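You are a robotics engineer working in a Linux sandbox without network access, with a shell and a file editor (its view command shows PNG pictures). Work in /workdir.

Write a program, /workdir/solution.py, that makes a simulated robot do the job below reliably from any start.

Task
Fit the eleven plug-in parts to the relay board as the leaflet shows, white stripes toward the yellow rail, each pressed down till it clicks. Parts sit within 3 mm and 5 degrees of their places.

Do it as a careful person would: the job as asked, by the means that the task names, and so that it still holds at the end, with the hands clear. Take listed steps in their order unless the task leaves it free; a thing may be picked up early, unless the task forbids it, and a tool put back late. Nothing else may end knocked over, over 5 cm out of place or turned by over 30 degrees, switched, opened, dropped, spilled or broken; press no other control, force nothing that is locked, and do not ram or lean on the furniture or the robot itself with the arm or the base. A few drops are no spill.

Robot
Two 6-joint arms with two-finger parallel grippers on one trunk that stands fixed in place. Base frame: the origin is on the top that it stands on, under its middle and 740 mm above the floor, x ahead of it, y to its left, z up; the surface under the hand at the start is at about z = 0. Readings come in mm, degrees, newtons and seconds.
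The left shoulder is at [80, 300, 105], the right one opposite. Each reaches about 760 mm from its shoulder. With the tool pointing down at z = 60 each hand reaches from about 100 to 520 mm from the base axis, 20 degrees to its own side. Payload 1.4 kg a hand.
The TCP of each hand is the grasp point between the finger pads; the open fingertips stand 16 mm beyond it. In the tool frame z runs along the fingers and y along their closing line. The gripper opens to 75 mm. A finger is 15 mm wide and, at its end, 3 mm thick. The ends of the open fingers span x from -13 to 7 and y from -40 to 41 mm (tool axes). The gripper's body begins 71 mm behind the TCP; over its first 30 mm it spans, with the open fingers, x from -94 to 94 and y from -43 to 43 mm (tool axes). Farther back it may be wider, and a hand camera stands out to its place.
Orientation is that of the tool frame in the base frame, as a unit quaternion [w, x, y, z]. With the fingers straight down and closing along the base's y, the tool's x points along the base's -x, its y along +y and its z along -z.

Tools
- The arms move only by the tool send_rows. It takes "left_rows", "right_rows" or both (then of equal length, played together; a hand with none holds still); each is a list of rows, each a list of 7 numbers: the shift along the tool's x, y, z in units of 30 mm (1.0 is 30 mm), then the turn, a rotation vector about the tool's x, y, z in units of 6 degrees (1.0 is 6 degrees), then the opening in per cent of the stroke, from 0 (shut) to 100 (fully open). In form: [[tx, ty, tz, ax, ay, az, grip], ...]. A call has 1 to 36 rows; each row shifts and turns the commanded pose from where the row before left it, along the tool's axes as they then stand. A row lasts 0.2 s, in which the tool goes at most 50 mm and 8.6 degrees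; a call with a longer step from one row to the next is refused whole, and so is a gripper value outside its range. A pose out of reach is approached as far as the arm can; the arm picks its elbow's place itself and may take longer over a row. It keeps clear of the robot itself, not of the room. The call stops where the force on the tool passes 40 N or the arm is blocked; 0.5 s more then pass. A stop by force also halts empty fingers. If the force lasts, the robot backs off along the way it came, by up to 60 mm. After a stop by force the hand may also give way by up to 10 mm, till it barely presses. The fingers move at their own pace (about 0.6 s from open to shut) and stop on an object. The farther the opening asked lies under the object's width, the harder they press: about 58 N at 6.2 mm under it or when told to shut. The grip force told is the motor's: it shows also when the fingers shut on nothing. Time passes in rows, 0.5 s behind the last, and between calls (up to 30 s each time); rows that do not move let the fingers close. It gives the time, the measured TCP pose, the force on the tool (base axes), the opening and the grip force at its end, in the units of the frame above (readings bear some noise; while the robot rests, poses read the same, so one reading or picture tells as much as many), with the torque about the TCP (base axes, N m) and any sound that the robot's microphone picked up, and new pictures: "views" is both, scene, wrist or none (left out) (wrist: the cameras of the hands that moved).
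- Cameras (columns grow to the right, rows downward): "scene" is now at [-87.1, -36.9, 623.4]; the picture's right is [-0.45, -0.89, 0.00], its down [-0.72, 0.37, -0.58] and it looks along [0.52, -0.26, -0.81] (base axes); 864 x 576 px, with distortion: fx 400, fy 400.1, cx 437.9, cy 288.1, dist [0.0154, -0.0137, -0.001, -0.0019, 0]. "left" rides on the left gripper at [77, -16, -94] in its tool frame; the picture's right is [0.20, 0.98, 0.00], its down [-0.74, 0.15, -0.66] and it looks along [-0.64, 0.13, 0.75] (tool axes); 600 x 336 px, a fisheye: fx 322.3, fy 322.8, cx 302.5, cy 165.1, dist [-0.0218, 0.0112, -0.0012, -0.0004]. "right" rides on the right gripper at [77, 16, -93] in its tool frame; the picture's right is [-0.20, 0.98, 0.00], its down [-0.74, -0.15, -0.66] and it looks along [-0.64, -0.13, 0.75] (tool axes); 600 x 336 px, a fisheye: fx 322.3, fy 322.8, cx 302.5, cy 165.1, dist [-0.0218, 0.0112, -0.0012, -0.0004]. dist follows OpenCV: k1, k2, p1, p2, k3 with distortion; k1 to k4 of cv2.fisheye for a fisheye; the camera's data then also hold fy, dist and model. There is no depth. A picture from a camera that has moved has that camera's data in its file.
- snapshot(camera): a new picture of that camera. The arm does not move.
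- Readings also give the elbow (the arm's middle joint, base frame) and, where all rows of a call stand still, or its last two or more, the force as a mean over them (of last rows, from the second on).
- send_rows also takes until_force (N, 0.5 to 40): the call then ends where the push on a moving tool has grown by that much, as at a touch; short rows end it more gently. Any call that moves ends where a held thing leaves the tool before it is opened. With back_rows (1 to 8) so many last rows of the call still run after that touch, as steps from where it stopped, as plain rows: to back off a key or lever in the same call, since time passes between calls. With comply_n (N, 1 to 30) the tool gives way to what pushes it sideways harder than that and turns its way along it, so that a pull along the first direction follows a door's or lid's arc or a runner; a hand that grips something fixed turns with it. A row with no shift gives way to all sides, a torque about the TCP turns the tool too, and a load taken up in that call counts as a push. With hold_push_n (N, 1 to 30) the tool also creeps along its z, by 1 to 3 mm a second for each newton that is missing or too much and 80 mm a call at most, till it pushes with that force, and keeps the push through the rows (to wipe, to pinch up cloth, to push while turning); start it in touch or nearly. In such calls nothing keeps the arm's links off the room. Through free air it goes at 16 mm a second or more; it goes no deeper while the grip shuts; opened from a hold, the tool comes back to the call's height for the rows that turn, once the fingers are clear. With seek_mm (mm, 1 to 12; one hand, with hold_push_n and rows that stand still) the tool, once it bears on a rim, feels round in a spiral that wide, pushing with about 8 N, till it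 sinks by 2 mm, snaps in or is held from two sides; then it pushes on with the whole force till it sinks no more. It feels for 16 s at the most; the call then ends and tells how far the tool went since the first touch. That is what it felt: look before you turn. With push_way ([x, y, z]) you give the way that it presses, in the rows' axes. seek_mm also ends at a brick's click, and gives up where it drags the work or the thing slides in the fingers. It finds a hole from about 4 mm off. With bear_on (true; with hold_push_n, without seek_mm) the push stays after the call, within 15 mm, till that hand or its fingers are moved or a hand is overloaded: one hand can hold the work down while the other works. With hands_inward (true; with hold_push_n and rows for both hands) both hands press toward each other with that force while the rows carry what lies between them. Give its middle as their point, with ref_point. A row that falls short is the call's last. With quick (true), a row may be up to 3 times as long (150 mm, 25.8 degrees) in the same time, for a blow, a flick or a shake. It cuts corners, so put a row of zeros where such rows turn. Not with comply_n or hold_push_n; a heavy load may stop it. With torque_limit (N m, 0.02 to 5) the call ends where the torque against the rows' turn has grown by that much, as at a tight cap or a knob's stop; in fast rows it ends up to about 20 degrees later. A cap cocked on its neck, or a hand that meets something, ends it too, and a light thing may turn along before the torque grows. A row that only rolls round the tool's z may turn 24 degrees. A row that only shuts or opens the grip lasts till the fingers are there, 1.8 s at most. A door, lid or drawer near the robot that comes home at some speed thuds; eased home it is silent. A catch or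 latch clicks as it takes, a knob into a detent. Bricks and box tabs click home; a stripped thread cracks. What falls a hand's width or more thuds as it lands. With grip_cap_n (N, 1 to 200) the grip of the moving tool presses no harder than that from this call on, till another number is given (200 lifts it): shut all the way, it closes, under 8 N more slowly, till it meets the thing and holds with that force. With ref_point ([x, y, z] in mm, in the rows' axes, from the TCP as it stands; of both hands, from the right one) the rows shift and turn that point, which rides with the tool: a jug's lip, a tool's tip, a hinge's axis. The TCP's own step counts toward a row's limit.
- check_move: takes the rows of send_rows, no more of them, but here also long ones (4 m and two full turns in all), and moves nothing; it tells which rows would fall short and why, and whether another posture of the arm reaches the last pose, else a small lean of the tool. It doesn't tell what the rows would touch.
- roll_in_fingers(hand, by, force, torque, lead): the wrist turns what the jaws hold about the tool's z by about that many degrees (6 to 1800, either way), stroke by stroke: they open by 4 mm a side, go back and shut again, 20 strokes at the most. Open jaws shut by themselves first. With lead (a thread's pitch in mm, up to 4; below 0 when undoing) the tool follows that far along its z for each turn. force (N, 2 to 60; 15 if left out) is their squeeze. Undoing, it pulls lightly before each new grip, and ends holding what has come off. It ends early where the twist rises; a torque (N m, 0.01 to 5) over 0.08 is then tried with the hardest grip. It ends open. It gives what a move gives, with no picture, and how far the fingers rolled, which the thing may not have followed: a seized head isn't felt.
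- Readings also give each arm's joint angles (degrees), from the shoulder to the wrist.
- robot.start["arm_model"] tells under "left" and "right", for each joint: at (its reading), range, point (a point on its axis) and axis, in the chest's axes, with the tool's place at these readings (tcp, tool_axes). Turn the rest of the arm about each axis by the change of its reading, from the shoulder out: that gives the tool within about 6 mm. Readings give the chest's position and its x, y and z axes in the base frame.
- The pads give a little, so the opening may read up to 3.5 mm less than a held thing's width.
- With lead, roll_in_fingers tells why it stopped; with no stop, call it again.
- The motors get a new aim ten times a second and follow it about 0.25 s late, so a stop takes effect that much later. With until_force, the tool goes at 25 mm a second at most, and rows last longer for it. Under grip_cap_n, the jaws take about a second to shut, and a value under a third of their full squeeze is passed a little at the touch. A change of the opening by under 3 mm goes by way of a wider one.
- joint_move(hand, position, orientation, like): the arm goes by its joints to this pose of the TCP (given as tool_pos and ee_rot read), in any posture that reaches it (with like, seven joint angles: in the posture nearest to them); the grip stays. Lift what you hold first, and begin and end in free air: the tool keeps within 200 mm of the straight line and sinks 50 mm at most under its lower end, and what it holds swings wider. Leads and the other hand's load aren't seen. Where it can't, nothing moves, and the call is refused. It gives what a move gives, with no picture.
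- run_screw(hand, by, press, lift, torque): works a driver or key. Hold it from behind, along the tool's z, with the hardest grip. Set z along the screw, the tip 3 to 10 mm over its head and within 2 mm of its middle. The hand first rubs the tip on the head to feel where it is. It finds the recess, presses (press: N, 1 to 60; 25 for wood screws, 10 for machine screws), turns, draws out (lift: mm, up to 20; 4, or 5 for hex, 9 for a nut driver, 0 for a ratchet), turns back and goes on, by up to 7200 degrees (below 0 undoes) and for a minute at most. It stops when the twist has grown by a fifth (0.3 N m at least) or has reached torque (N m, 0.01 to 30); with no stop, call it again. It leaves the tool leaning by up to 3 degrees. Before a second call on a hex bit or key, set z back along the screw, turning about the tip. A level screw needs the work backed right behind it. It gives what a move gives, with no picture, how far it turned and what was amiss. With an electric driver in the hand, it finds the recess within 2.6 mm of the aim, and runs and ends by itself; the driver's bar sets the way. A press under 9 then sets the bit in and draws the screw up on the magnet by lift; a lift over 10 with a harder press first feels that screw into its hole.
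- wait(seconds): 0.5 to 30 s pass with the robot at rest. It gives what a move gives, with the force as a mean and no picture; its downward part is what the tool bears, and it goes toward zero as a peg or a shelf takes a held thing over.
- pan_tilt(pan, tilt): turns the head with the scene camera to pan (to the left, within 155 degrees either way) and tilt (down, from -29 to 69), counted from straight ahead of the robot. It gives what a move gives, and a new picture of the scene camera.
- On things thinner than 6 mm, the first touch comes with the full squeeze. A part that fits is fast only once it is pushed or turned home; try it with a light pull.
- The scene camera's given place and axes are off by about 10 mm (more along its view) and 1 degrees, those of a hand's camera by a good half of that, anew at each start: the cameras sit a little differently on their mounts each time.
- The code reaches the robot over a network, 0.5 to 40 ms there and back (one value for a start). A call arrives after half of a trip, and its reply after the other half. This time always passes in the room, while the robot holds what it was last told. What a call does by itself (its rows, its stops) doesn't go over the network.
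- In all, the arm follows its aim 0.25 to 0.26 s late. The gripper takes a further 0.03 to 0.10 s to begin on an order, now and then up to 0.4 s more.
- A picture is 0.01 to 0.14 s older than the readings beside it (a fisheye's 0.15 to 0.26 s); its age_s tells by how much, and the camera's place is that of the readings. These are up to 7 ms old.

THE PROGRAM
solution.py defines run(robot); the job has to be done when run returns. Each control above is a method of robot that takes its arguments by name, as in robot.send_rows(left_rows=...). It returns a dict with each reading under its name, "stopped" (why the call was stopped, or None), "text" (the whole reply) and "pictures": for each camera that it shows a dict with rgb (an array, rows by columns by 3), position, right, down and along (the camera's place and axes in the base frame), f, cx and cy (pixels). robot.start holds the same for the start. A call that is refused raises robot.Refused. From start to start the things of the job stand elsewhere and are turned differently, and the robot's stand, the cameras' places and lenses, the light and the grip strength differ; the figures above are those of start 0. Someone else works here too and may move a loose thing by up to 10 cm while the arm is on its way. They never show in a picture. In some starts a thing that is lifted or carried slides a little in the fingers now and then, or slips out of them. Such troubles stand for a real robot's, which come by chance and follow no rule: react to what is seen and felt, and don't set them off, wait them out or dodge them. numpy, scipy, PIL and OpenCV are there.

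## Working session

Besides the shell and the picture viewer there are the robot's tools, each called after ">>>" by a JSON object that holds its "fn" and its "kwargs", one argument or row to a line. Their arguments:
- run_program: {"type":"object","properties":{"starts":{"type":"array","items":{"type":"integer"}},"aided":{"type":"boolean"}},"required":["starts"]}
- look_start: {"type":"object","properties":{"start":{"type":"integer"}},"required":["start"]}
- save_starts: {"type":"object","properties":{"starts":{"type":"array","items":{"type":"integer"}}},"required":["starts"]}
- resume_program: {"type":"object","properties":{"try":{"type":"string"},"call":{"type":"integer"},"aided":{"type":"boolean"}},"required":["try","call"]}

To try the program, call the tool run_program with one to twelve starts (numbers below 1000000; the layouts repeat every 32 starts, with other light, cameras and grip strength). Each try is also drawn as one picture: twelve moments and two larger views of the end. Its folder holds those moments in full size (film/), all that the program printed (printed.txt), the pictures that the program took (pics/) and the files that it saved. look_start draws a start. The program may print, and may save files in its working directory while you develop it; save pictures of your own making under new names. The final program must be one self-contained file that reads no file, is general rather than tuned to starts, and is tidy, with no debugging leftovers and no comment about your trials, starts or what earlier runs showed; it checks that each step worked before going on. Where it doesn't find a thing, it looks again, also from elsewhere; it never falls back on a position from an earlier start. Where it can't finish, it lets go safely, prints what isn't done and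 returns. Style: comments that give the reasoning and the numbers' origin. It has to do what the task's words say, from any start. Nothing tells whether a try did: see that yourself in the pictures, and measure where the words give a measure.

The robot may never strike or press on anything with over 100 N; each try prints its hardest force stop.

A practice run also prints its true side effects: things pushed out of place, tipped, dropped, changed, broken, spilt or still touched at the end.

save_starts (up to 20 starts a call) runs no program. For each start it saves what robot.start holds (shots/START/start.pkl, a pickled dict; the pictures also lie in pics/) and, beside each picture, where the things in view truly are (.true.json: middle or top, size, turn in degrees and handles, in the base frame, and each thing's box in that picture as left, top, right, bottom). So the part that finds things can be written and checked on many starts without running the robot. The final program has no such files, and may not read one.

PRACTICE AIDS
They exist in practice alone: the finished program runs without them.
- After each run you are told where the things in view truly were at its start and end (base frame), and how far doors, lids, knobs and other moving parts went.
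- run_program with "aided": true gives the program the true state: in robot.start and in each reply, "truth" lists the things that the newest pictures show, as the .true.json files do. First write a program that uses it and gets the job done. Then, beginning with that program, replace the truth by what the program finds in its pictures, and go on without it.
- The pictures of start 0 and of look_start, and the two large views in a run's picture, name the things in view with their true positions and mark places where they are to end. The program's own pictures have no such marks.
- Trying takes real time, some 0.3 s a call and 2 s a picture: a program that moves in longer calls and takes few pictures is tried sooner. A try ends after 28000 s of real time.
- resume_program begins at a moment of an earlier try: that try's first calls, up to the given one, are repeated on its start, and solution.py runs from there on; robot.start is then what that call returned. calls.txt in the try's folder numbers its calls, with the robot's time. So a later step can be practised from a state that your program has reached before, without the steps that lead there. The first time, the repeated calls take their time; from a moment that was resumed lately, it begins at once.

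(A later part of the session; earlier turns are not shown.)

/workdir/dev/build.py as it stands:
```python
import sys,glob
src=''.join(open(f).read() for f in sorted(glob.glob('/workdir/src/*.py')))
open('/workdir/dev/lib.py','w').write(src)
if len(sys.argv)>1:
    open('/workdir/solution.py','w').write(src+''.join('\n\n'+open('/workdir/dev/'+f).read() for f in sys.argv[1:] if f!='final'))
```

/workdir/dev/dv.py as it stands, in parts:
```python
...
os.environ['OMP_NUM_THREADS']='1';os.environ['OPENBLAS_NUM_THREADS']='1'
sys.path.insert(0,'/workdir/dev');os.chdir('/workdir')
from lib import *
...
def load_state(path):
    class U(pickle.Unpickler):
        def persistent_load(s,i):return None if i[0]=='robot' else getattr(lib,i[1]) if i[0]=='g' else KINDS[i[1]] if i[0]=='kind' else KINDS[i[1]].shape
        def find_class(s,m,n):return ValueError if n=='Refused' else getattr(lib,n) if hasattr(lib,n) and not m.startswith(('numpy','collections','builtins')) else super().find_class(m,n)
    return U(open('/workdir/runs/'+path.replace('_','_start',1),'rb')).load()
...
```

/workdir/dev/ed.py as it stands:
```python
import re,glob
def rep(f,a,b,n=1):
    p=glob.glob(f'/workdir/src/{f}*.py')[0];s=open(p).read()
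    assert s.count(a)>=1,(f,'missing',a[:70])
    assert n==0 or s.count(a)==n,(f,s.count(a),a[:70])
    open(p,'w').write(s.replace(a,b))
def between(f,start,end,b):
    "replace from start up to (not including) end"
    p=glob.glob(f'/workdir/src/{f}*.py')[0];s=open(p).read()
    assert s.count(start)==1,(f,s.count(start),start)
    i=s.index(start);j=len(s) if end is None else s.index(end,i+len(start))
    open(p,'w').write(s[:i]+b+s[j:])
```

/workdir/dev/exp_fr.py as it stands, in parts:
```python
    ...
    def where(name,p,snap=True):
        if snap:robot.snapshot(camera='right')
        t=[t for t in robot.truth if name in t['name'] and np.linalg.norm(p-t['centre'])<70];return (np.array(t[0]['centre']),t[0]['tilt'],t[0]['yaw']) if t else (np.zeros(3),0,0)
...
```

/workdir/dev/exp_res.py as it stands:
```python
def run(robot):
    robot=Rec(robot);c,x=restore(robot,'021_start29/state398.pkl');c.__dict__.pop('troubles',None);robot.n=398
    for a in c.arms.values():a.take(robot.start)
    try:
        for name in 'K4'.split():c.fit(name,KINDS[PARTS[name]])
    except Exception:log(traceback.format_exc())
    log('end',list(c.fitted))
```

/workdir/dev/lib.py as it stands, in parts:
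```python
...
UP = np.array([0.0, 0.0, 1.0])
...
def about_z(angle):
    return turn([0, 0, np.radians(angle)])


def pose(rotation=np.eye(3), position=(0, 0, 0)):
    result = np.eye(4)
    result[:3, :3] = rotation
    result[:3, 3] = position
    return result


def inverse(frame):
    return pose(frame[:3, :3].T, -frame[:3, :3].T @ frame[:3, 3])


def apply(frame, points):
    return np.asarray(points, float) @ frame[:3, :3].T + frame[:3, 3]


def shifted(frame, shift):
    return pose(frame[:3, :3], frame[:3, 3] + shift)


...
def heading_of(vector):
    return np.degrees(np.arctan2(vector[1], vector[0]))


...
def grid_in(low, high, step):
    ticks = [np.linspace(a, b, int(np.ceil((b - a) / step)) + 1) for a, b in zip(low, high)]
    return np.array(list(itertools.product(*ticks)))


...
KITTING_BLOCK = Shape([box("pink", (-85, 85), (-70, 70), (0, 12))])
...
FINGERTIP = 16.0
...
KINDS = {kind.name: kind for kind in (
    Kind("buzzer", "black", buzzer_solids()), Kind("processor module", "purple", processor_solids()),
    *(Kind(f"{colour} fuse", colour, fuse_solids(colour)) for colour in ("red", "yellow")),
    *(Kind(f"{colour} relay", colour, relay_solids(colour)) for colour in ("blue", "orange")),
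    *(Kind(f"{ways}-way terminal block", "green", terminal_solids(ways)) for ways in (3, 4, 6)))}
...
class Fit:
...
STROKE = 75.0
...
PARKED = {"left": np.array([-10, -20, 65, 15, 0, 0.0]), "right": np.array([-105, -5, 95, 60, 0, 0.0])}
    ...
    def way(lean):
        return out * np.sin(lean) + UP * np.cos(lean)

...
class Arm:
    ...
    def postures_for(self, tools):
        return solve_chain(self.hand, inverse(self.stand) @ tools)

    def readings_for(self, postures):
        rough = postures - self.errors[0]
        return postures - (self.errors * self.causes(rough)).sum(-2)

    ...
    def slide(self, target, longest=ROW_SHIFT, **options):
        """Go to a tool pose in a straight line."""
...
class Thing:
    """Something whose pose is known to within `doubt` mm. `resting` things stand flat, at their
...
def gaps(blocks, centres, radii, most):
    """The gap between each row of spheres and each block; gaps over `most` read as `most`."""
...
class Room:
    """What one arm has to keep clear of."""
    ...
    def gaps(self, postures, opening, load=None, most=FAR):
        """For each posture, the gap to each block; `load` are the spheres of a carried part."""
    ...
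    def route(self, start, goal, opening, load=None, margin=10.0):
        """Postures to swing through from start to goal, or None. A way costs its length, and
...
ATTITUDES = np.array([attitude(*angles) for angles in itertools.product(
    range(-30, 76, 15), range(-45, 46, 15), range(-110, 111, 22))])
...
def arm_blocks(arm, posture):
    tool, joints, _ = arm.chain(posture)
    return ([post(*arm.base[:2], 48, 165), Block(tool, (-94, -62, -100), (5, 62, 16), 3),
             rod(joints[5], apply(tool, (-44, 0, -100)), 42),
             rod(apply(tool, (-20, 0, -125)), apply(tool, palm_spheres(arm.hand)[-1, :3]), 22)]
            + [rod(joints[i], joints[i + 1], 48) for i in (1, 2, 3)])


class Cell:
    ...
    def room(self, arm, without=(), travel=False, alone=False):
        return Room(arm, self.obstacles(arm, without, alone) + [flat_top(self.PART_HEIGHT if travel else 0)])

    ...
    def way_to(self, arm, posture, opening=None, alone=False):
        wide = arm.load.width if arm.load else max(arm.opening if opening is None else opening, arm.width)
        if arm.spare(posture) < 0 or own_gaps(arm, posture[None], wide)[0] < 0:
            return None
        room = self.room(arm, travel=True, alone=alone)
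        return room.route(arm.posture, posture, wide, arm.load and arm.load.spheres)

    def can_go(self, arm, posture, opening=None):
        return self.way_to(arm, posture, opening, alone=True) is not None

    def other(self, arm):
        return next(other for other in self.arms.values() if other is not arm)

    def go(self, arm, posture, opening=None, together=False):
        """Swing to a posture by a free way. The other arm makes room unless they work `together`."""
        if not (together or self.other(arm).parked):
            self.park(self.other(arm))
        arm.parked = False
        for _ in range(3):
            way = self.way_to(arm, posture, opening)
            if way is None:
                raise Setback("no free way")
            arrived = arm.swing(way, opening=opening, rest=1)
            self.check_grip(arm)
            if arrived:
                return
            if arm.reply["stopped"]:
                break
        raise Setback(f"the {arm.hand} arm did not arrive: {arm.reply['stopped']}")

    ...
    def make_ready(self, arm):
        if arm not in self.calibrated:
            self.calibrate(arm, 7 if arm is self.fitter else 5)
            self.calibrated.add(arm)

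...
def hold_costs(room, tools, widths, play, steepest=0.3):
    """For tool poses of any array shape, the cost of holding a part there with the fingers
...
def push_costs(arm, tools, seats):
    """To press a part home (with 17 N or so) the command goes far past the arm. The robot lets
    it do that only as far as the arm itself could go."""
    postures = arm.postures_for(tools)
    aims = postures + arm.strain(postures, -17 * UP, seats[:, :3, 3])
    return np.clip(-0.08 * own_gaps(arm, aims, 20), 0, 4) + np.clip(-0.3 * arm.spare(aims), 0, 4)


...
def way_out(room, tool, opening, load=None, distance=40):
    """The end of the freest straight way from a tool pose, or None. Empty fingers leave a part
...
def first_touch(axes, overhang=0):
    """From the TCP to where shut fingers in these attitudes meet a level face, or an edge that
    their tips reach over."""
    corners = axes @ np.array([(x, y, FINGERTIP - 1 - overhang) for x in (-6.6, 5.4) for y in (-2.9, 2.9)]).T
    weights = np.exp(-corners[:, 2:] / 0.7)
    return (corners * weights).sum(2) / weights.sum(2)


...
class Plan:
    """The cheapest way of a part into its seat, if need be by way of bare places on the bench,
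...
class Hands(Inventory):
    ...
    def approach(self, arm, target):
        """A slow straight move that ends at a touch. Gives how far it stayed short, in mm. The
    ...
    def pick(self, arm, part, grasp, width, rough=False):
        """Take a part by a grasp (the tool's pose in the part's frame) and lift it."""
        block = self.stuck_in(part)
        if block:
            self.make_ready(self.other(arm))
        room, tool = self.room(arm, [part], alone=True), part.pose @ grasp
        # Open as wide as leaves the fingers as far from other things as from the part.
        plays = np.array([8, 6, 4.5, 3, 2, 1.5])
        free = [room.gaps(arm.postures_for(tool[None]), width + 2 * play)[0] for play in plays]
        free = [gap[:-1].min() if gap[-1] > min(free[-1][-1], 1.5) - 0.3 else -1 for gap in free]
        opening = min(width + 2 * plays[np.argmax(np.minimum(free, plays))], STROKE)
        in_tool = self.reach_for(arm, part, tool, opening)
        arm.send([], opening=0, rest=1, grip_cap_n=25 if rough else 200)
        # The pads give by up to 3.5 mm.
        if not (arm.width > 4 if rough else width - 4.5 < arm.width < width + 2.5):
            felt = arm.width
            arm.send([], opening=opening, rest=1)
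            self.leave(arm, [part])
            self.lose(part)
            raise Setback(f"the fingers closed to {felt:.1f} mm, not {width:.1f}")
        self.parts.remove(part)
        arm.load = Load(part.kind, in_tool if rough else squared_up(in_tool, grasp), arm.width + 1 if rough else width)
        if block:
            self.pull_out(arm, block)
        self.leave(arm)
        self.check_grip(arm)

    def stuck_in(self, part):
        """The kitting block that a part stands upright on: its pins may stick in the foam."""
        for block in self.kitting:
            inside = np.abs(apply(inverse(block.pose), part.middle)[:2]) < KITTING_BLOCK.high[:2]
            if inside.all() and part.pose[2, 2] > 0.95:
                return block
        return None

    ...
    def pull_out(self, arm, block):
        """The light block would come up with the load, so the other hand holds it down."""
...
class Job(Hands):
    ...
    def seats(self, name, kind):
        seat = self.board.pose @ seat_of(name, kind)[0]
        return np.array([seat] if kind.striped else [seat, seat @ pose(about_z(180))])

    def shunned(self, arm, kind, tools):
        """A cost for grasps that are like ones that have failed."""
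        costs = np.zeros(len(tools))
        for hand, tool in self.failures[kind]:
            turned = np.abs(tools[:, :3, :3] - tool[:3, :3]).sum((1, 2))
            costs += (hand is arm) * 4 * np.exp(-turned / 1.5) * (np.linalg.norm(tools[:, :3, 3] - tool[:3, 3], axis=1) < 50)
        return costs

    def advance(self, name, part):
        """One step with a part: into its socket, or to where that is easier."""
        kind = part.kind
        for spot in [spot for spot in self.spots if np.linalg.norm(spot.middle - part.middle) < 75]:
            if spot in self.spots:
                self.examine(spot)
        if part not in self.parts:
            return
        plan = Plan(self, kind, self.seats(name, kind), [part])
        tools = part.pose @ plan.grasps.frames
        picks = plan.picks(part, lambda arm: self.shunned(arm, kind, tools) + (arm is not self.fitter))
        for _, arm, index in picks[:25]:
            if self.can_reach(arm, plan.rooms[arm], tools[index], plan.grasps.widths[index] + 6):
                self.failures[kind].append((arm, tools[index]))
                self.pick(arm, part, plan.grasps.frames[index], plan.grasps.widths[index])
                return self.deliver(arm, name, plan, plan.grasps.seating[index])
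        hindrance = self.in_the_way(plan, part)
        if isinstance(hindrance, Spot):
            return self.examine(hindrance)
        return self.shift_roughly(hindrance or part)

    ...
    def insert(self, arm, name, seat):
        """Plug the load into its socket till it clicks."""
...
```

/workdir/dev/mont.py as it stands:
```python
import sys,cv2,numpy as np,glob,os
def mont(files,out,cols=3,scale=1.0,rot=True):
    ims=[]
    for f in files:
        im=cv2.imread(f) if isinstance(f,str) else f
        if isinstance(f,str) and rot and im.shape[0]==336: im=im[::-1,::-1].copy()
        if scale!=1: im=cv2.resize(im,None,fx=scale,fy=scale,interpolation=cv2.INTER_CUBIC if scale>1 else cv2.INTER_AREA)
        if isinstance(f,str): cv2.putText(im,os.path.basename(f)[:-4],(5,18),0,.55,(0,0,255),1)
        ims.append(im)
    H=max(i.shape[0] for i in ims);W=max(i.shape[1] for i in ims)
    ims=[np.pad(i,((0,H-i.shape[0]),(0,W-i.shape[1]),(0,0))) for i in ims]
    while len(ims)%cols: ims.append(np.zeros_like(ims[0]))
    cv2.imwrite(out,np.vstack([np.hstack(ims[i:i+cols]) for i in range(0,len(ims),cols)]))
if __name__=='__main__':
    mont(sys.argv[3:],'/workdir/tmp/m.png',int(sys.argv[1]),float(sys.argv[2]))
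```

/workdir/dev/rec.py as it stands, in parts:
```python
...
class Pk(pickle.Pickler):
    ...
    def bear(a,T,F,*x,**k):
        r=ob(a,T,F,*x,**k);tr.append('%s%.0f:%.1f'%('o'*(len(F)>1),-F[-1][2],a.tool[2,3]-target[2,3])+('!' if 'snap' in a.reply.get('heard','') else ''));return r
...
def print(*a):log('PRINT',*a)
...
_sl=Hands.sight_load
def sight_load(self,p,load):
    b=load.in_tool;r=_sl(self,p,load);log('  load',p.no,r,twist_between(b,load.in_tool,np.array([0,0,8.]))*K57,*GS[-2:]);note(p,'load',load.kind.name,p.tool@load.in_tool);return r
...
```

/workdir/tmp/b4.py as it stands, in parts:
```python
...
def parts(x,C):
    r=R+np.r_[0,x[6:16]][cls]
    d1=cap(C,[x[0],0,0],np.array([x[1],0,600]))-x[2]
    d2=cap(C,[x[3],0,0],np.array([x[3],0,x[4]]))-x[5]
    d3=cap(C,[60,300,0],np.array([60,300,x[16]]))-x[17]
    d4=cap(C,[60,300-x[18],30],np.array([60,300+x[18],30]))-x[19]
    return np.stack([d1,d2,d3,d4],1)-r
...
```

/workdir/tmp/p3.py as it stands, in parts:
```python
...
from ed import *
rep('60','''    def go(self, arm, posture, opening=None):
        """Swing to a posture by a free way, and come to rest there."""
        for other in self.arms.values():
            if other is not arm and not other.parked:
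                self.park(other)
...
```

```bash
cd /workdir; export OMP_NUM_THREADS=1 OPENBLAS_NUM_THREADS=1; cat > tmp/p5.py <<'E'
import sys;sys.path.insert(0,'/workdir/dev')
from ed import *
rep('60','''    def go(self, arm, posture, opening=None, together=False):
        """Swing to a posture by a free way. The other arm makes room unless they work `together`."""
        if not (together or self.other(arm).parked):
''','''    def go(self, arm, posture, opening=None):
        """Swing to a posture by a free way, after the other arm has made room."""
        if not self.other(arm).parked:
''')
rep('78','''        block = self.stuck_in(part)
        if block:
            self.make_ready(self.other(arm))
''','')
rep('78','''        if block:
            self.pull_out(arm, block)
''','')
between('78','    def stuck_in(self','    def sight_load(','''    def holds_for(self, arm, part, tools):
        """The pins of a part that stands upright on a kitting block may stick in it, and the light
        block would come along. For each tool pose at the part, this gives the pose in which the
        other hand's shut fingertips best keep the block down (if any), and what that costs."""
        helper, half = self.other(arm), KITTING_BLOCK.high[:2]
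        chosen, totals = [None] * len(tools), np.zeros(len(tools))
        for block in self.kitting:
            pulled = apply(inverse(block.pose), part.middle)[:2]
            if part.pose[2, 2] < 0.95 or (np.abs(pulled) > half).any():
                continue
            # The block would tip about one of its edges: the push needed for each N of the pull.
            places = grid_in((-70, -55, 12), (70, 55, 12), 28)
            levers = np.max([(half + side * pulled) / (half + side * places[:, :2]) for side in (-1, 1)], (0, 2))
            axes = about_z(heading_of(block.middle - helper.base)) @ ATTITUDES[ATTITUDES[:, 2, 2] < -0.75]
            holds = np.array([pose(rotation, place - touch) for place in apply(block.pose, places)
                              for rotation, touch in zip(axes, first_touch(axes))])
            costs = hold_costs(self.room(helper, [block], alone=True), holds, 0.0, 0) + np.repeat(levers, len(axes))
            some = np.random.default_rng(0).permutation(np.flatnonzero(costs < 7))[:800]
            holds, costs = holds[some], costs[some] + push_costs(helper, holds[some], holds[some])
            postures, totals[:] = helper.postures_for(holds), 20
            for index in np.flatnonzero(hold_costs(self.room(arm, [part], alone=True), tools, 30.0, 0) < np.inf):
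                apart = Room(helper, arm_blocks(arm, arm.postures_for(tools[index]))).gaps(postures, 0.0).min(1)
                if (apart > 20).any():
                    both = np.where(apart > 20, costs + 0.15 * (Room.FAR - apart), np.inf)
                    chosen[index], totals[index] = holds[both.argmin()], both.min()
        return chosen, totals

    @contextlib.contextmanager
    def holding_down(self, helper, tool):
        """Meanwhile the helper's shut fingertips press on something in this pose, if one is given."""
        if tool is None:
            yield
            return
        self.make_ready(helper)
        self.go(helper, helper.postures_for(shifted(tool, 45 * UP)), 0)
        self.approach(helper, shifted(tool, -2 * UP))
        helper.bear([helper.tool] * 2, [-8 * UP, -17 * UP], (0, 0, FINGERTIP))
        # Counted as parked, it is not sent away when the other arm comes.
        helper.parked = True
        try:
            yield
        finally:
            helper.parked = False
            helper.slide(shifted(tool, 45 * UP), 14, rest=1)

''')
rep('82','''        picks = plan.picks(part, lambda arm: self.shunned(arm, kind, tools) + (arm is not self.fitter))
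''','''        holds = {arm: self.holds_for(arm, part, tools) for arm in self.arms.values()}
        picks = plan.picks(part, lambda arm: self.shunned(arm, kind, tools) + holds[arm][1] + (arm is not self.fitter))
''')
rep('82','''                self.pick(arm, part, plan.grasps.frames[index], plan.grasps.widths[index])
''','''                with self.holding_down(self.other(arm), holds[arm][0][index]):
                    self.pick(arm, part, plan.grasps.frames[index], plan.grasps.widths[index])
''')
E
python3 tmp/p5.py; python3 dev/build.py rec.py; cat > tmp/h1.py <<'E'
import sys;sys.path.insert(0,'/workdir/dev')
from dv import *
c=load_state('037_54/state148.pkl')[0];r=c.arms['right'];l=c.arms['left'];r.read=PARKED['right'].copy();r.parked=True
k=KINDS['red fuse'];part=Thing(k,k.shape,pose(about_z(46),(262,57,11)));c.spots=[s for s in c.spots if s.colour!='red'];c.parts.append(part)
plan=Plan(c,k,c.seats('F1',k),[part]);tools=part.pose@plan.grasps.frames
t=time.time();holds={a:c.holds_for(a,part,tools) for a in c.arms.values()};print(time.time()-t,[(a.hand,sum(h is not None for h in v[0]),v[1].min()) for a,v in holds.items()])
picks=plan.picks(part,lambda a:holds[a][1]+(a is not c.fitter))
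for cost,arm,i in picks[:6]:
    H=holds[arm][0][i];h=c.other(arm);print(arm.hand,i,round(cost,1),tools[i][:3,2],tools[i][:3,0],H is not None and apply(inverse(c.kitting[0].pose),apply(H,(0,0,16))),H is not None and h.postures_for(H))
    if H is None:continue
    a0,h0=arm.read,h.read
    ok1=c.can_go(h,h.postures_for(shifted(H,45*UP)),0);h.read=h.readings_for(h.postures_for(H))
    hov=way_out(c.room(arm,[part],alone=True),tools[i],25.);ok2=c.way_to(arm,arm.postures_for(hov),25.) is not None
    arm.read=arm.readings_for(arm.postures_for(shifted(tools[i],40*UP)));h.read=h.readings_for(h.postures_for(shifted(H,45*UP)))
    ok3=c.room(h,travel=True).route(h.posture,PARKED[h.hand],STROKE) is not None
    print('   ',ok1,ok2,ok3);arm.read,h.read=a0,h0
E
python3 tmp/h1.py
```

```text
9.88846206665039 [('left', 69, np.float64(2.7396097079094712)), ('right', 7, np.float64(9.43299923892004))]
left 145 8.0 [-0.35 -0.36 -0.87] [ 0.6   0.62 -0.5 ] [40.06 60.23 14.54] [ 33.98  33.06  92.49  39.1  -39.33  -2.47]
    True True True
left 147 8.0 [-0.29 -0.3  -0.91] [ 0.63  0.65 -0.42] [40.06 60.23 14.54] [ 33.98  33.06  92.49  39.1  -39.33  -2.47]
    True True True
left 144 8.2 [-0.35 -0.36 -0.87] [ 0.6   0.62 -0.5 ] [40.06 60.23 14.54] [ 33.98  33.06  92.49  39.1  -39.33  -2.47]
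    True True True
left 142 8.2 [-0.4  -0.41 -0.82] [ 0.57  0.59 -0.57] [39.48 57.61 12.84] [ 35.88  44.2   72.33  61.47 -33.74  -1.41]
    True True True
left 146 8.3 [-0.35 -0.36 -0.87] [ 0.6   0.62 -0.5 ] [40.06 60.23 14.54] [ 33.98  33.06  92.49  39.1  -39.33  -2.47]
    True True True
left 22 8.3 [ 0.29  0.3  -0.91] [-0.63 -0.65 -0.42] [39.48  2.61 12.84] [ 34.4   32.38  92.04  54.58 -33.78  -3.19]
    True True True
```

```bash
cd /workdir; wc -l src/*; ls runs | tail -8; cat dev/res.sh
```

```text
   218 src/10_geometry.py
    71 src/20_models.py
   129 src/22_parts.py
   238 src/30_picture.py
   283 src/40_arm.py
   138 src/44_survey.py
   200 src/46_room.py
   134 src/50_find.py
   204 src/52_locate.py
    59 src/54_spot.py
   286 src/60_cell.py
   192 src/64_inventory.py
   129 src/70_grasp.py
   138 src/72_rough.py
    70 src/74_plan.py
   277 src/78_hands.py
   408 src/82_job.py
  3174 total
036_start80
036_start89
036_start95
037_start34
037_start47
037_start54
037_start59
037_start62
#!/bin/bash
# usage: dev/res.sh 021_start21 239 "F2 K1"   (builds solution.py that resumes there and fits these)
cat > /workdir/dev/exp_res.py <<F
def run(robot):
    robot=Rec(robot);c,x=restore(robot,'$1/state$2.pkl');c.__dict__.pop('troubles',None);robot.n=$2
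    for a in c.arms.values():a.take(robot.start)
    try:
        for name in '$3'.split():c.fit(name,KINDS[PARTS[name]])
    except Exception:log(traceback.format_exc())
    log('end',list(c.fitted))
F
cd /workdir; python3 dev/build.py rec.py exp_res.py
```

```bash
cd /workdir; cat src/82_job.py
```

```text
# ------------------------------------------------------------------------------- the job

# The steps of force, in N, with which a part is pressed. Terminal blocks click at 3 to 7 N,
# the others at 7 to 22 N; the robot stops at 40.
PRESSES = (7, 12, 17, 22, 27)


class Job(Hands):
    """Fits the parts one by one, in the leaflet's order."""

    def __init__(self, robot):
        super().__init__(robot)
        # Grasps that were tried to no avail, by kind: the arm, and the tool's pose.
        self.failures = collections.defaultdict(list)
        self.fetched, self.dragged, self.false_spots = collections.Counter(), collections.Counter(), []

    def first_look(self):
        """Use the pictures of the start, while the arms still stand as they show them."""
        pictures = self.robot.start["pictures"]
        scene = self.develop(pictures["scene"])
        for hand, arm in self.arms.items():
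            self.sight_fingers(self.develop(pictures[hand], arm))
        self.find_fixtures(scene)

    def prepare(self):
        """Find the fixtures, calibrate the arm that has the board, and spot the parts."""
        for heading in (0, -35, 35, -70, 70):
            if not self.leaflet:
                self.find_fixtures(self.overlook(400 * about_z(heading)[:, 0]))
        if not self.leaflet:
            raise Setback("the board or the leaflet is not to be seen")
        self.look_round()
        self.make_ready(self.fitter)
        self.board.doubt = 1.0
        for block in self.look_round():
            self.look_down(self.fitter, block.middle)

    # ---- finding

    def known(self, kind):
        """A part of this kind whose pose is known, after looking at the spots of its colour."""
        def remoteness(thing):
            seen_before = sum(np.linalg.norm(thing.middle - point) < 40 for point in self.false_spots)
            return np.linalg.norm(thing.middle - self.board.middle) + 1000 * seen_before

        for _ in range(8):
            parts = [part for part in self.parts if part.kind is kind]
            spots = [spot for spot in self.spots if spot.colour == kind.colour]
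            if parts or not spots:
                break
            self.examine(min(spots, key=remoteness))
        return min(parts, key=remoteness, default=None)

    def examine(self, spot):
        """Inspect a spot with the nearer arm, and with the other if that leaves it unclear."""
        for arm in sorted(self.arms.values(), key=lambda arm: arm is not self.nearest_arm(spot.middle)):
            if np.linalg.norm(spot.middle - arm.base) < 800:
                self.make_ready(arm)
                part = self.inspect(spot, arm)
                if part:
                    return part
                if not self.seen_unclearly:
                    break
        self.false_spots.append(spot.middle)
        self.forget_spots(spot.colour, spot.middle)
        return None

    def find(self, kind):
        """A part of this kind, or None. If none is known, look round with the head, and then with
        the hands at all that the head cannot see to be bare bench."""
        part = self.known(kind)
        if not part:
            self.look_round()
            part = self.known(kind)
        hidden = BENCH_GRID[self.on_bench(BENCH_GRID) & ~self.clear_now]
        while not part and len(hidden) > 12:
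            crowd = [len(near) for near in KDTree(hidden).query_ball_point(hidden, 90)]
            point = hidden[np.argmax(crowd)]
            arm = self.nearest_arm(point)
            self.make_ready(arm)
            picture = self.look_down(arm, point)
            distances = np.linalg.norm(hidden - point, axis=1)
            looked_at = np.array([distance < 60 or distance < 130 and bool(picture and self.unhidden(picture, other + 12 * UP))
                                  for other, distance in zip(hidden, distances)])
            hidden, part = hidden[~looked_at], self.known(kind)
        return part

    # ---- bringing a part to its socket

    def seats(self, name, kind):
        seat = self.board.pose @ seat_of(name, kind)[0]
        return np.array([seat] if kind.striped else [seat, seat @ pose(about_z(180))])

    def shunned(self, arm, kind, tools):
        """A cost for grasps that are like ones that have failed."""
        costs = np.zeros(len(tools))
        for hand, tool in self.failures[kind]:
            turned = np.abs(tools[:, :3, :3] - tool[:3, :3]).sum((1, 2))
            costs += (hand is arm) * 4 * np.exp(-turned / 1.5) * (np.linalg.norm(tools[:, :3, 3] - tool[:3, 3], axis=1) < 50)
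        return costs

    def advance(self, name, part):
        """One step with a part: into its socket, or to where that is easier."""
        kind = part.kind
        for spot in [spot for spot in self.spots if np.linalg.norm(spot.middle - part.middle) < 75]:
            if spot in self.spots:
                self.examine(spot)
        if part not in self.parts:
            return
        plan = Plan(self, kind, self.seats(name, kind), [part])
        tools = part.pose @ plan.grasps.frames
        holds = {arm: self.holds_for(arm, part, tools) for arm in self.arms.values()}
        picks = plan.picks(part, lambda arm: self.shunned(arm, kind, tools) + holds[arm][1] + (arm is not self.fitter))
        for _, arm, index in picks[:25]:
            if self.can_reach(arm, plan.rooms[arm], tools[index], plan.grasps.widths[index] + 6):
                self.failures[kind].append((arm, tools[index]))
                with self.holding_down(self.other(arm), holds[arm][0][index]):
                    self.pick(arm, part, plan.grasps.frames[index], plan.grasps.widths[index])
                return self.deliver(arm, name, plan, plan.grasps.seating[index])
        hindrance = self.in_the_way(plan, part)
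        if isinstance(hindrance, Spot):
            return self.examine(hindrance)
        return self.shift_roughly(hindrance or part)

    def in_the_way(self, plan, part):
        """The loose thing, if any, that keeps the hand from the seat however it holds the part."""
        others = sorted((thing for thing in (*self.parts, *self.spots) if thing is not part),
                        key=lambda thing: np.linalg.norm(thing.middle - plan.seats[0, :3, 3]))
        for count in range(min(len(others), 5) + 1):
            freer = Plan(self, plan.kind, plan.seats, [part, *others[:count]]) if count else plan
            if (freer.stops[1] < np.inf).any():
                return others[count - 1] if count else None
        return None

    def can_reach(self, arm, room, tool, opening):
        hover = way_out(room, tool, opening)
        if hover is not None and self.can_go(arm, arm.postures_for(hover), opening):
            self.make_ready(arm)
            return True
        return False

    def shift_roughly(self, part):
        """Fetch or drag a part that no proper grasp can take where it lies, or that is in the way."""
        kind, options = part.kind, []
        rooms = {arm: self.room(arm, [part], alone=True) for arm in self.arms.values()}
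        for arm, room in rooms.items():
            options += [(cost, arm, tool, width, None) for cost, tool, width in rough_grasps(room, part)]
            for rank, shift in enumerate(drag_shifts(room, part)[:12:3]):
                # A drag only makes ready for a grasp, and each further one promises less.
                extra = 5 + (rank + self.dragged[kind]) / 2
                options += [(cost + extra, arm, tool, 0.0, shift) for cost, tool in drag_touches(room, part, shift)]
        options.sort(key=lambda option: option[0] + self.shunned(option[1], kind, option[2][None])[0])
        for _, arm, tool, width, shift in options[:150]:
            if self.can_reach(arm, rooms[arm], tool, width and width + 3):
                self.failures[kind].append((arm, tool))
                if shift is not None:
                    self.dragged[kind] += 1
                    return self.drag(arm, part, tool, shift)
                self.pick(arm, part, inverse(part.pose) @ tool, width, rough=True)
                # If fetching it once has not helped, it lies on a side that no grasp can undo.
                self.fetched[kind] += 1
                return self.put_aside(arm, topple=self.fetched[kind] % 2 == 0)
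        self.lose(part)
        raise Setback(f"no way to get at the {kind.name}")

    def deliver(self, arm, name, plan, may_seat):
        load = arm.load
        self.look_at_load(arm)
        for is_seat, frame in plan.destinations(arm, load, may_seat):
            tool = frame @ inverse(load.in_tool)
            hover = shifted(tool, 32 * UP) if is_seat else way_out(plan.rooms[arm], tool, load.width, load)
            if hover is not None and self.can_go(arm, arm.postures_for(hover)):
                if not is_seat:
                    return self.set_down(arm, frame)
                return self.insert(arm, name, inverse(self.board.pose) @ frame)
        raise Setback(f"the {load.kind.name} cannot go anywhere as it is held")

    # ---- plugging in

    def aim(self, arm, seat):
        """The tool's pose when the load is home, from one picture of both load and socket."""
        picture = self.look_at_load(arm)
        others = [*self.bodies([self.board]), arm.load.body(picture.tool)]
        fit = Fit([picture], BOARD, self.board.pose, stiffness(2.5, 0.8), (8, 5, 3, 2, 2), others,
                  pivot=apply(self.board.pose, seat[:3, 3]))
        target = (fit.pose if fit.share > 0.3 else self.board.pose) @ seat @ inverse(arm.load.in_tool)
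        if hold_costs(self.room(arm), shifted(target, 2 * UP)[None], arm.load.width, 0.5)[0] == np.inf:
            raise Setback(f"the {arm.load.kind.name} cannot be seated as it now sits")
        return target

    def insert(self, arm, name, seat):
        """Plug the load into its socket till it clicks."""
        load = arm.load
        for attempt in range(3):
            # A green part that has slid in the fingers does not show that over the green board.
            if attempt and load.kind.colour == "green":
                self.show_load(arm)
            if not attempt or load.kind.colour == "green":
                self.go(arm, arm.postures_for(shifted(self.board.pose @ seat @ inverse(load.in_tool), 32 * UP)))
                arm.slide(shifted(self.aim(arm, seat), 19 * UP), rest=1)
            target = self.aim(arm, seat)
            arm.slide(shifted(target, 16 * UP), rest=1)
            arm.settle(shifted(target, 13 * UP), 1.0)
            arm.slide(shifted(target, 9 * UP), 2, rest=1)
            if self.push_home(arm, target):
                break
            arm.slide(shifted(target, 20 * UP), 6, rest=1)
            arm.settle(shifted(target, 20 * UP), 6)
        else:
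            self.leave(arm)
            raise Setback(f"the {load.kind.name} does not go into {name}")
        part = self.let_go(arm, self.board.pose @ seat)
        if not arm.has_clicked:
            self.press_on(arm, part)
        if not arm.has_clicked:
            raise Setback(f"the {load.kind.name} does not click in {name}")
        self.parts.remove(part)
        self.fitted[name] = part
        self.confirm(name, arm, [self.snap(arm)])

    def push_home(self, arm, target):
        """Let the pins feel for their slots, then press harder and harder. True at the click, or
        if the part has slid all the way in at a light push and does not click."""
        pins, arm.sounds = arm.load.in_tool[:3, 3], ""
        start = shifted(target, 7 * UP)
        arm.bear([start], [-3 * UP], pins, rest=2)
        for sideways in (1.6, 2.4, 3.2):
            # Against the friction of pins and joints, 2.4 N move the part about 3 mm.
            angles = np.radians(np.arange(30, 361, 30))
            circle = np.c_[sideways * np.cos(angles), sideways * np.sin(angles), np.full(12, -3)]
            arm.bear([start] * 13, [*circle, -3 * UP], pins)
            self.check_grip(arm)
            here, heights = arm.tool, [(arm.tool - target)[2, 3]]
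            # What sinks past the seat without a click is beside the socket.
            if heights[0] < -2.5 and "snap" not in arm.sounds:
                break
            for force in PRESSES:
                if "snap" in arm.sounds:
                    break
                # A press that the robot cuts short may have turned the part in the fingers.
                if not arm.bear([shifted(here, (1 - heights[0]) * UP)], [-force * UP], pins):
                    return "snap" in arm.sounds
                heights.append((arm.tool - target)[2, 3])
                # Pins that stand on the socket's floor are not forced.
                if force >= 12 and heights[-1] > max(heights[-2] - 1, 5):
                    break
            if "snap" in arm.sounds or len(heights) > 3 and heights[1] < 1:
                return True
        return False

    def let_go(self, arm, frame):
        """Leave the load in its socket. A terminal block's catch holds only a few newtons, so the
        fingers open while they still bear on it."""
        load, here = arm.load, arm.tool
        arm.bear([here], [-3 * UP], load.in_tool[:3, 3])
        arm.load, arm.opening = None, load.width + 7
        arm.bear([here], [-1 * UP], load.in_tool[:3, 3])
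        self.leave(arm)
        self.parts.append(Thing(load.kind, load.kind.shape, frame, doubt=0.5))
        return self.parts[-1]

    def press_on(self, arm, part):
        """Held two degrees askew, a part does not catch, or springs out again. Let go, it levels
        itself in its socket, and the shut fingertips can press it home."""
        top = apply(part.pose, (0, 1.5, part.shape.high[2]))
        axes = about_z(heading_of(top - arm.base)) @ ATTITUDES
        tools = np.array([pose(rotation, top - touch) for rotation, touch in zip(axes, first_touch(axes))])
        costs = hold_costs(self.room(arm, [part]), tools, 0.0, 0) + push_costs(arm, tools, part.pose[None])
        tool = tools[np.argmin(costs + np.abs(arm.postures_for(tools) - arm.posture).max(1) / 200)]
        self.go(arm, arm.postures_for(shifted(tool, 25 * UP)), 0)
        arm.slide(shifted(tool, 7 * UP), 10, rest=1)
        arm.settle(shifted(tool, 5 * UP), 1.0)
        for force in (3, *PRESSES):
            if not arm.has_clicked and arm.tool[2, 3] > tool[2, 3] - 8:
                arm.bear([tool], [-force * UP], apply(inverse(tool), top))
        arm.slide(shifted(tool, 35 * UP), 14, rest=1)
        arm.send([], opening=STROKE, rest=1)

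    # ---- checking

    def shows_seated(self, part, pictures):
        """Whether the pictures show a part in its seat, and its stripe on the right side."""
        bodies = self.bodies([part])
        crops = [Crop(picture, part.middle, part.kind.colour, bodies) for picture in pictures]
        right, wrong = (Guess(part.kind, part.pose @ pose(about_z(angle)), False, crops, bodies, stiffness(1.5, 0.7))
                        for angle in (0, 180))
        return (right.filled + 1.5 * right.fit.share > 1.0 and is_seated(right.pose, part)
                and (not part.kind.striped or right.merit > 0.97 * wrong.merit))

    def confirm(self, name, arm, pictures):
        """Make sure of a part that has clicked. If in doubt, it is inspected like a loose one; it
        counts as loose if it is then found elsewhere, or is gone."""
        part = self.fitted[name]
        if pictures and self.shows_seated(part, pictures):
            return
        del self.fitted[name]
        try:
            found = self.inspect(Spot(part.kind.colour, part.middle, 500), arm)
        except Setback:
            found, self.seen_unclearly = None, True
        # A green part is hard to make out on the green board, so there the click is believed.
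        unsure = not found and (self.seen_unclearly or part.kind.colour == "green")
        if not (unsure or found and is_seated(found.pose, part)):
            raise Setback(f"the {part.kind.name} is not seated in {name}")
        self.parts = [other for other in self.parts if other is not found]
        self.forget_spots(part.kind.colour, part.middle)
        self.fitted[name] = part

    def review(self):
        """Look the whole board over from above."""
        arm = self.fitter
        pictures = [self.look_down(arm, apply(self.board.pose, (x, 0, PCB_TOP))) for x in (-60, 60)]
        for name in list(self.fitted):
            with self.trying(name):
                self.confirm(name, arm, [picture for picture in pictures if picture])

    # ---- the whole

    @property
    def troubles(self):
        """A picture that shows nothing of use can leave a fit without data: a setback too."""
        return Setback, self.robot.Refused, ValueError, IndexError, cv2.error

    @contextlib.contextmanager
    def trying(self, what):
        """After a setback the hands are made free, and the job goes on."""
        try:
            yield
        except self.troubles as trouble:
            print(f"setback at {what}: {trouble}")
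            self.free_hands()

    def free_hands(self):
        """Draw the hands out from between things and set down what they hold: on a bare place,
        or as a last resort straight below, so that nothing is ever dropped."""
        for arm, last_resort in itertools.product(self.arms.values(), (False, False, False, True)):
            try:
                self.check_grip(arm)
                spheres = arm.load and arm.load.spheres
                if not arm.parked and self.room(arm, travel=True).gaps(arm.posture[None], arm.width, spheres).min() < 0:
                    self.leave(arm)
                if arm.load and last_resort:
                    height = apply(arm.tool, spheres[:, :3])[:, 2].min()
                    self.lose(self.lower_and_release(arm, shifted(arm.tool, -height * UP)))
                elif arm.load:
                    self.put_aside(arm)
            except self.troubles as trouble:
                print(f"setback at freeing the {arm.hand} hand: {trouble}")

    def fit(self, name, kind):
        """A part may have to be dragged, fetched, turned and handed over before it can go in."""
        for _ in range(10):
            with self.trying(name):
                part = self.find(kind)
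                if not part:
                    print(f"no {kind.name} is to be found")
                    break
                self.advance(name, part)
            if name in self.fitted:
                del self.failures[kind], self.fetched[kind], self.dragged[kind]
                break

    def fit_all(self, step):
        """What fails is tried again after the rest of its step, which may have been in the way."""
        for name in 2 * list(step):
            if name not in self.fitted:
                self.fit(name, KINDS[step[name]])

    def assemble(self):
        with self.trying("the first look"):
            self.first_look()
        for _ in range(3):
            with self.trying("getting ready"):
                self.prepare()
                break
        else:
            return
        for step in STEPS:
            self.fit_all(step)
        with self.trying("the last look"):
            self.review()
        self.fit_all(PARTS)

    def work(self):
        try:
            self.assemble()
            for arm in 2 * list(self.arms.values()):
                with self.trying("drawing back"):
                    if self.leaflet and not arm.parked:
                        self.park(arm)
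        except Stuck as stuck:
            print(stuck)
            with contextlib.suppress(Stuck):
                self.free_hands()
        left = [f"{name} ({kind})" for name, kind in PARTS.items() if name not in self.fitted]
        print("not fitted: " + ", ".join(left) if left else "all eleven parts are fitted")


def is_seated(frame, part):
    """The task's limits: 3 mm and 5 degrees. A fuse fits either way round."""
    miss = inverse(part.pose) @ frame
    angle = min(angle_of(about_z(spin) @ miss[:3, :3]) for spin in ((0,) if part.kind.striped else (0, 180)))
    return np.linalg.norm(apply(miss, part.shape.middle) - part.shape.middle) < 3 and angle < 5


def run(robot):
    Job(robot).work()
```

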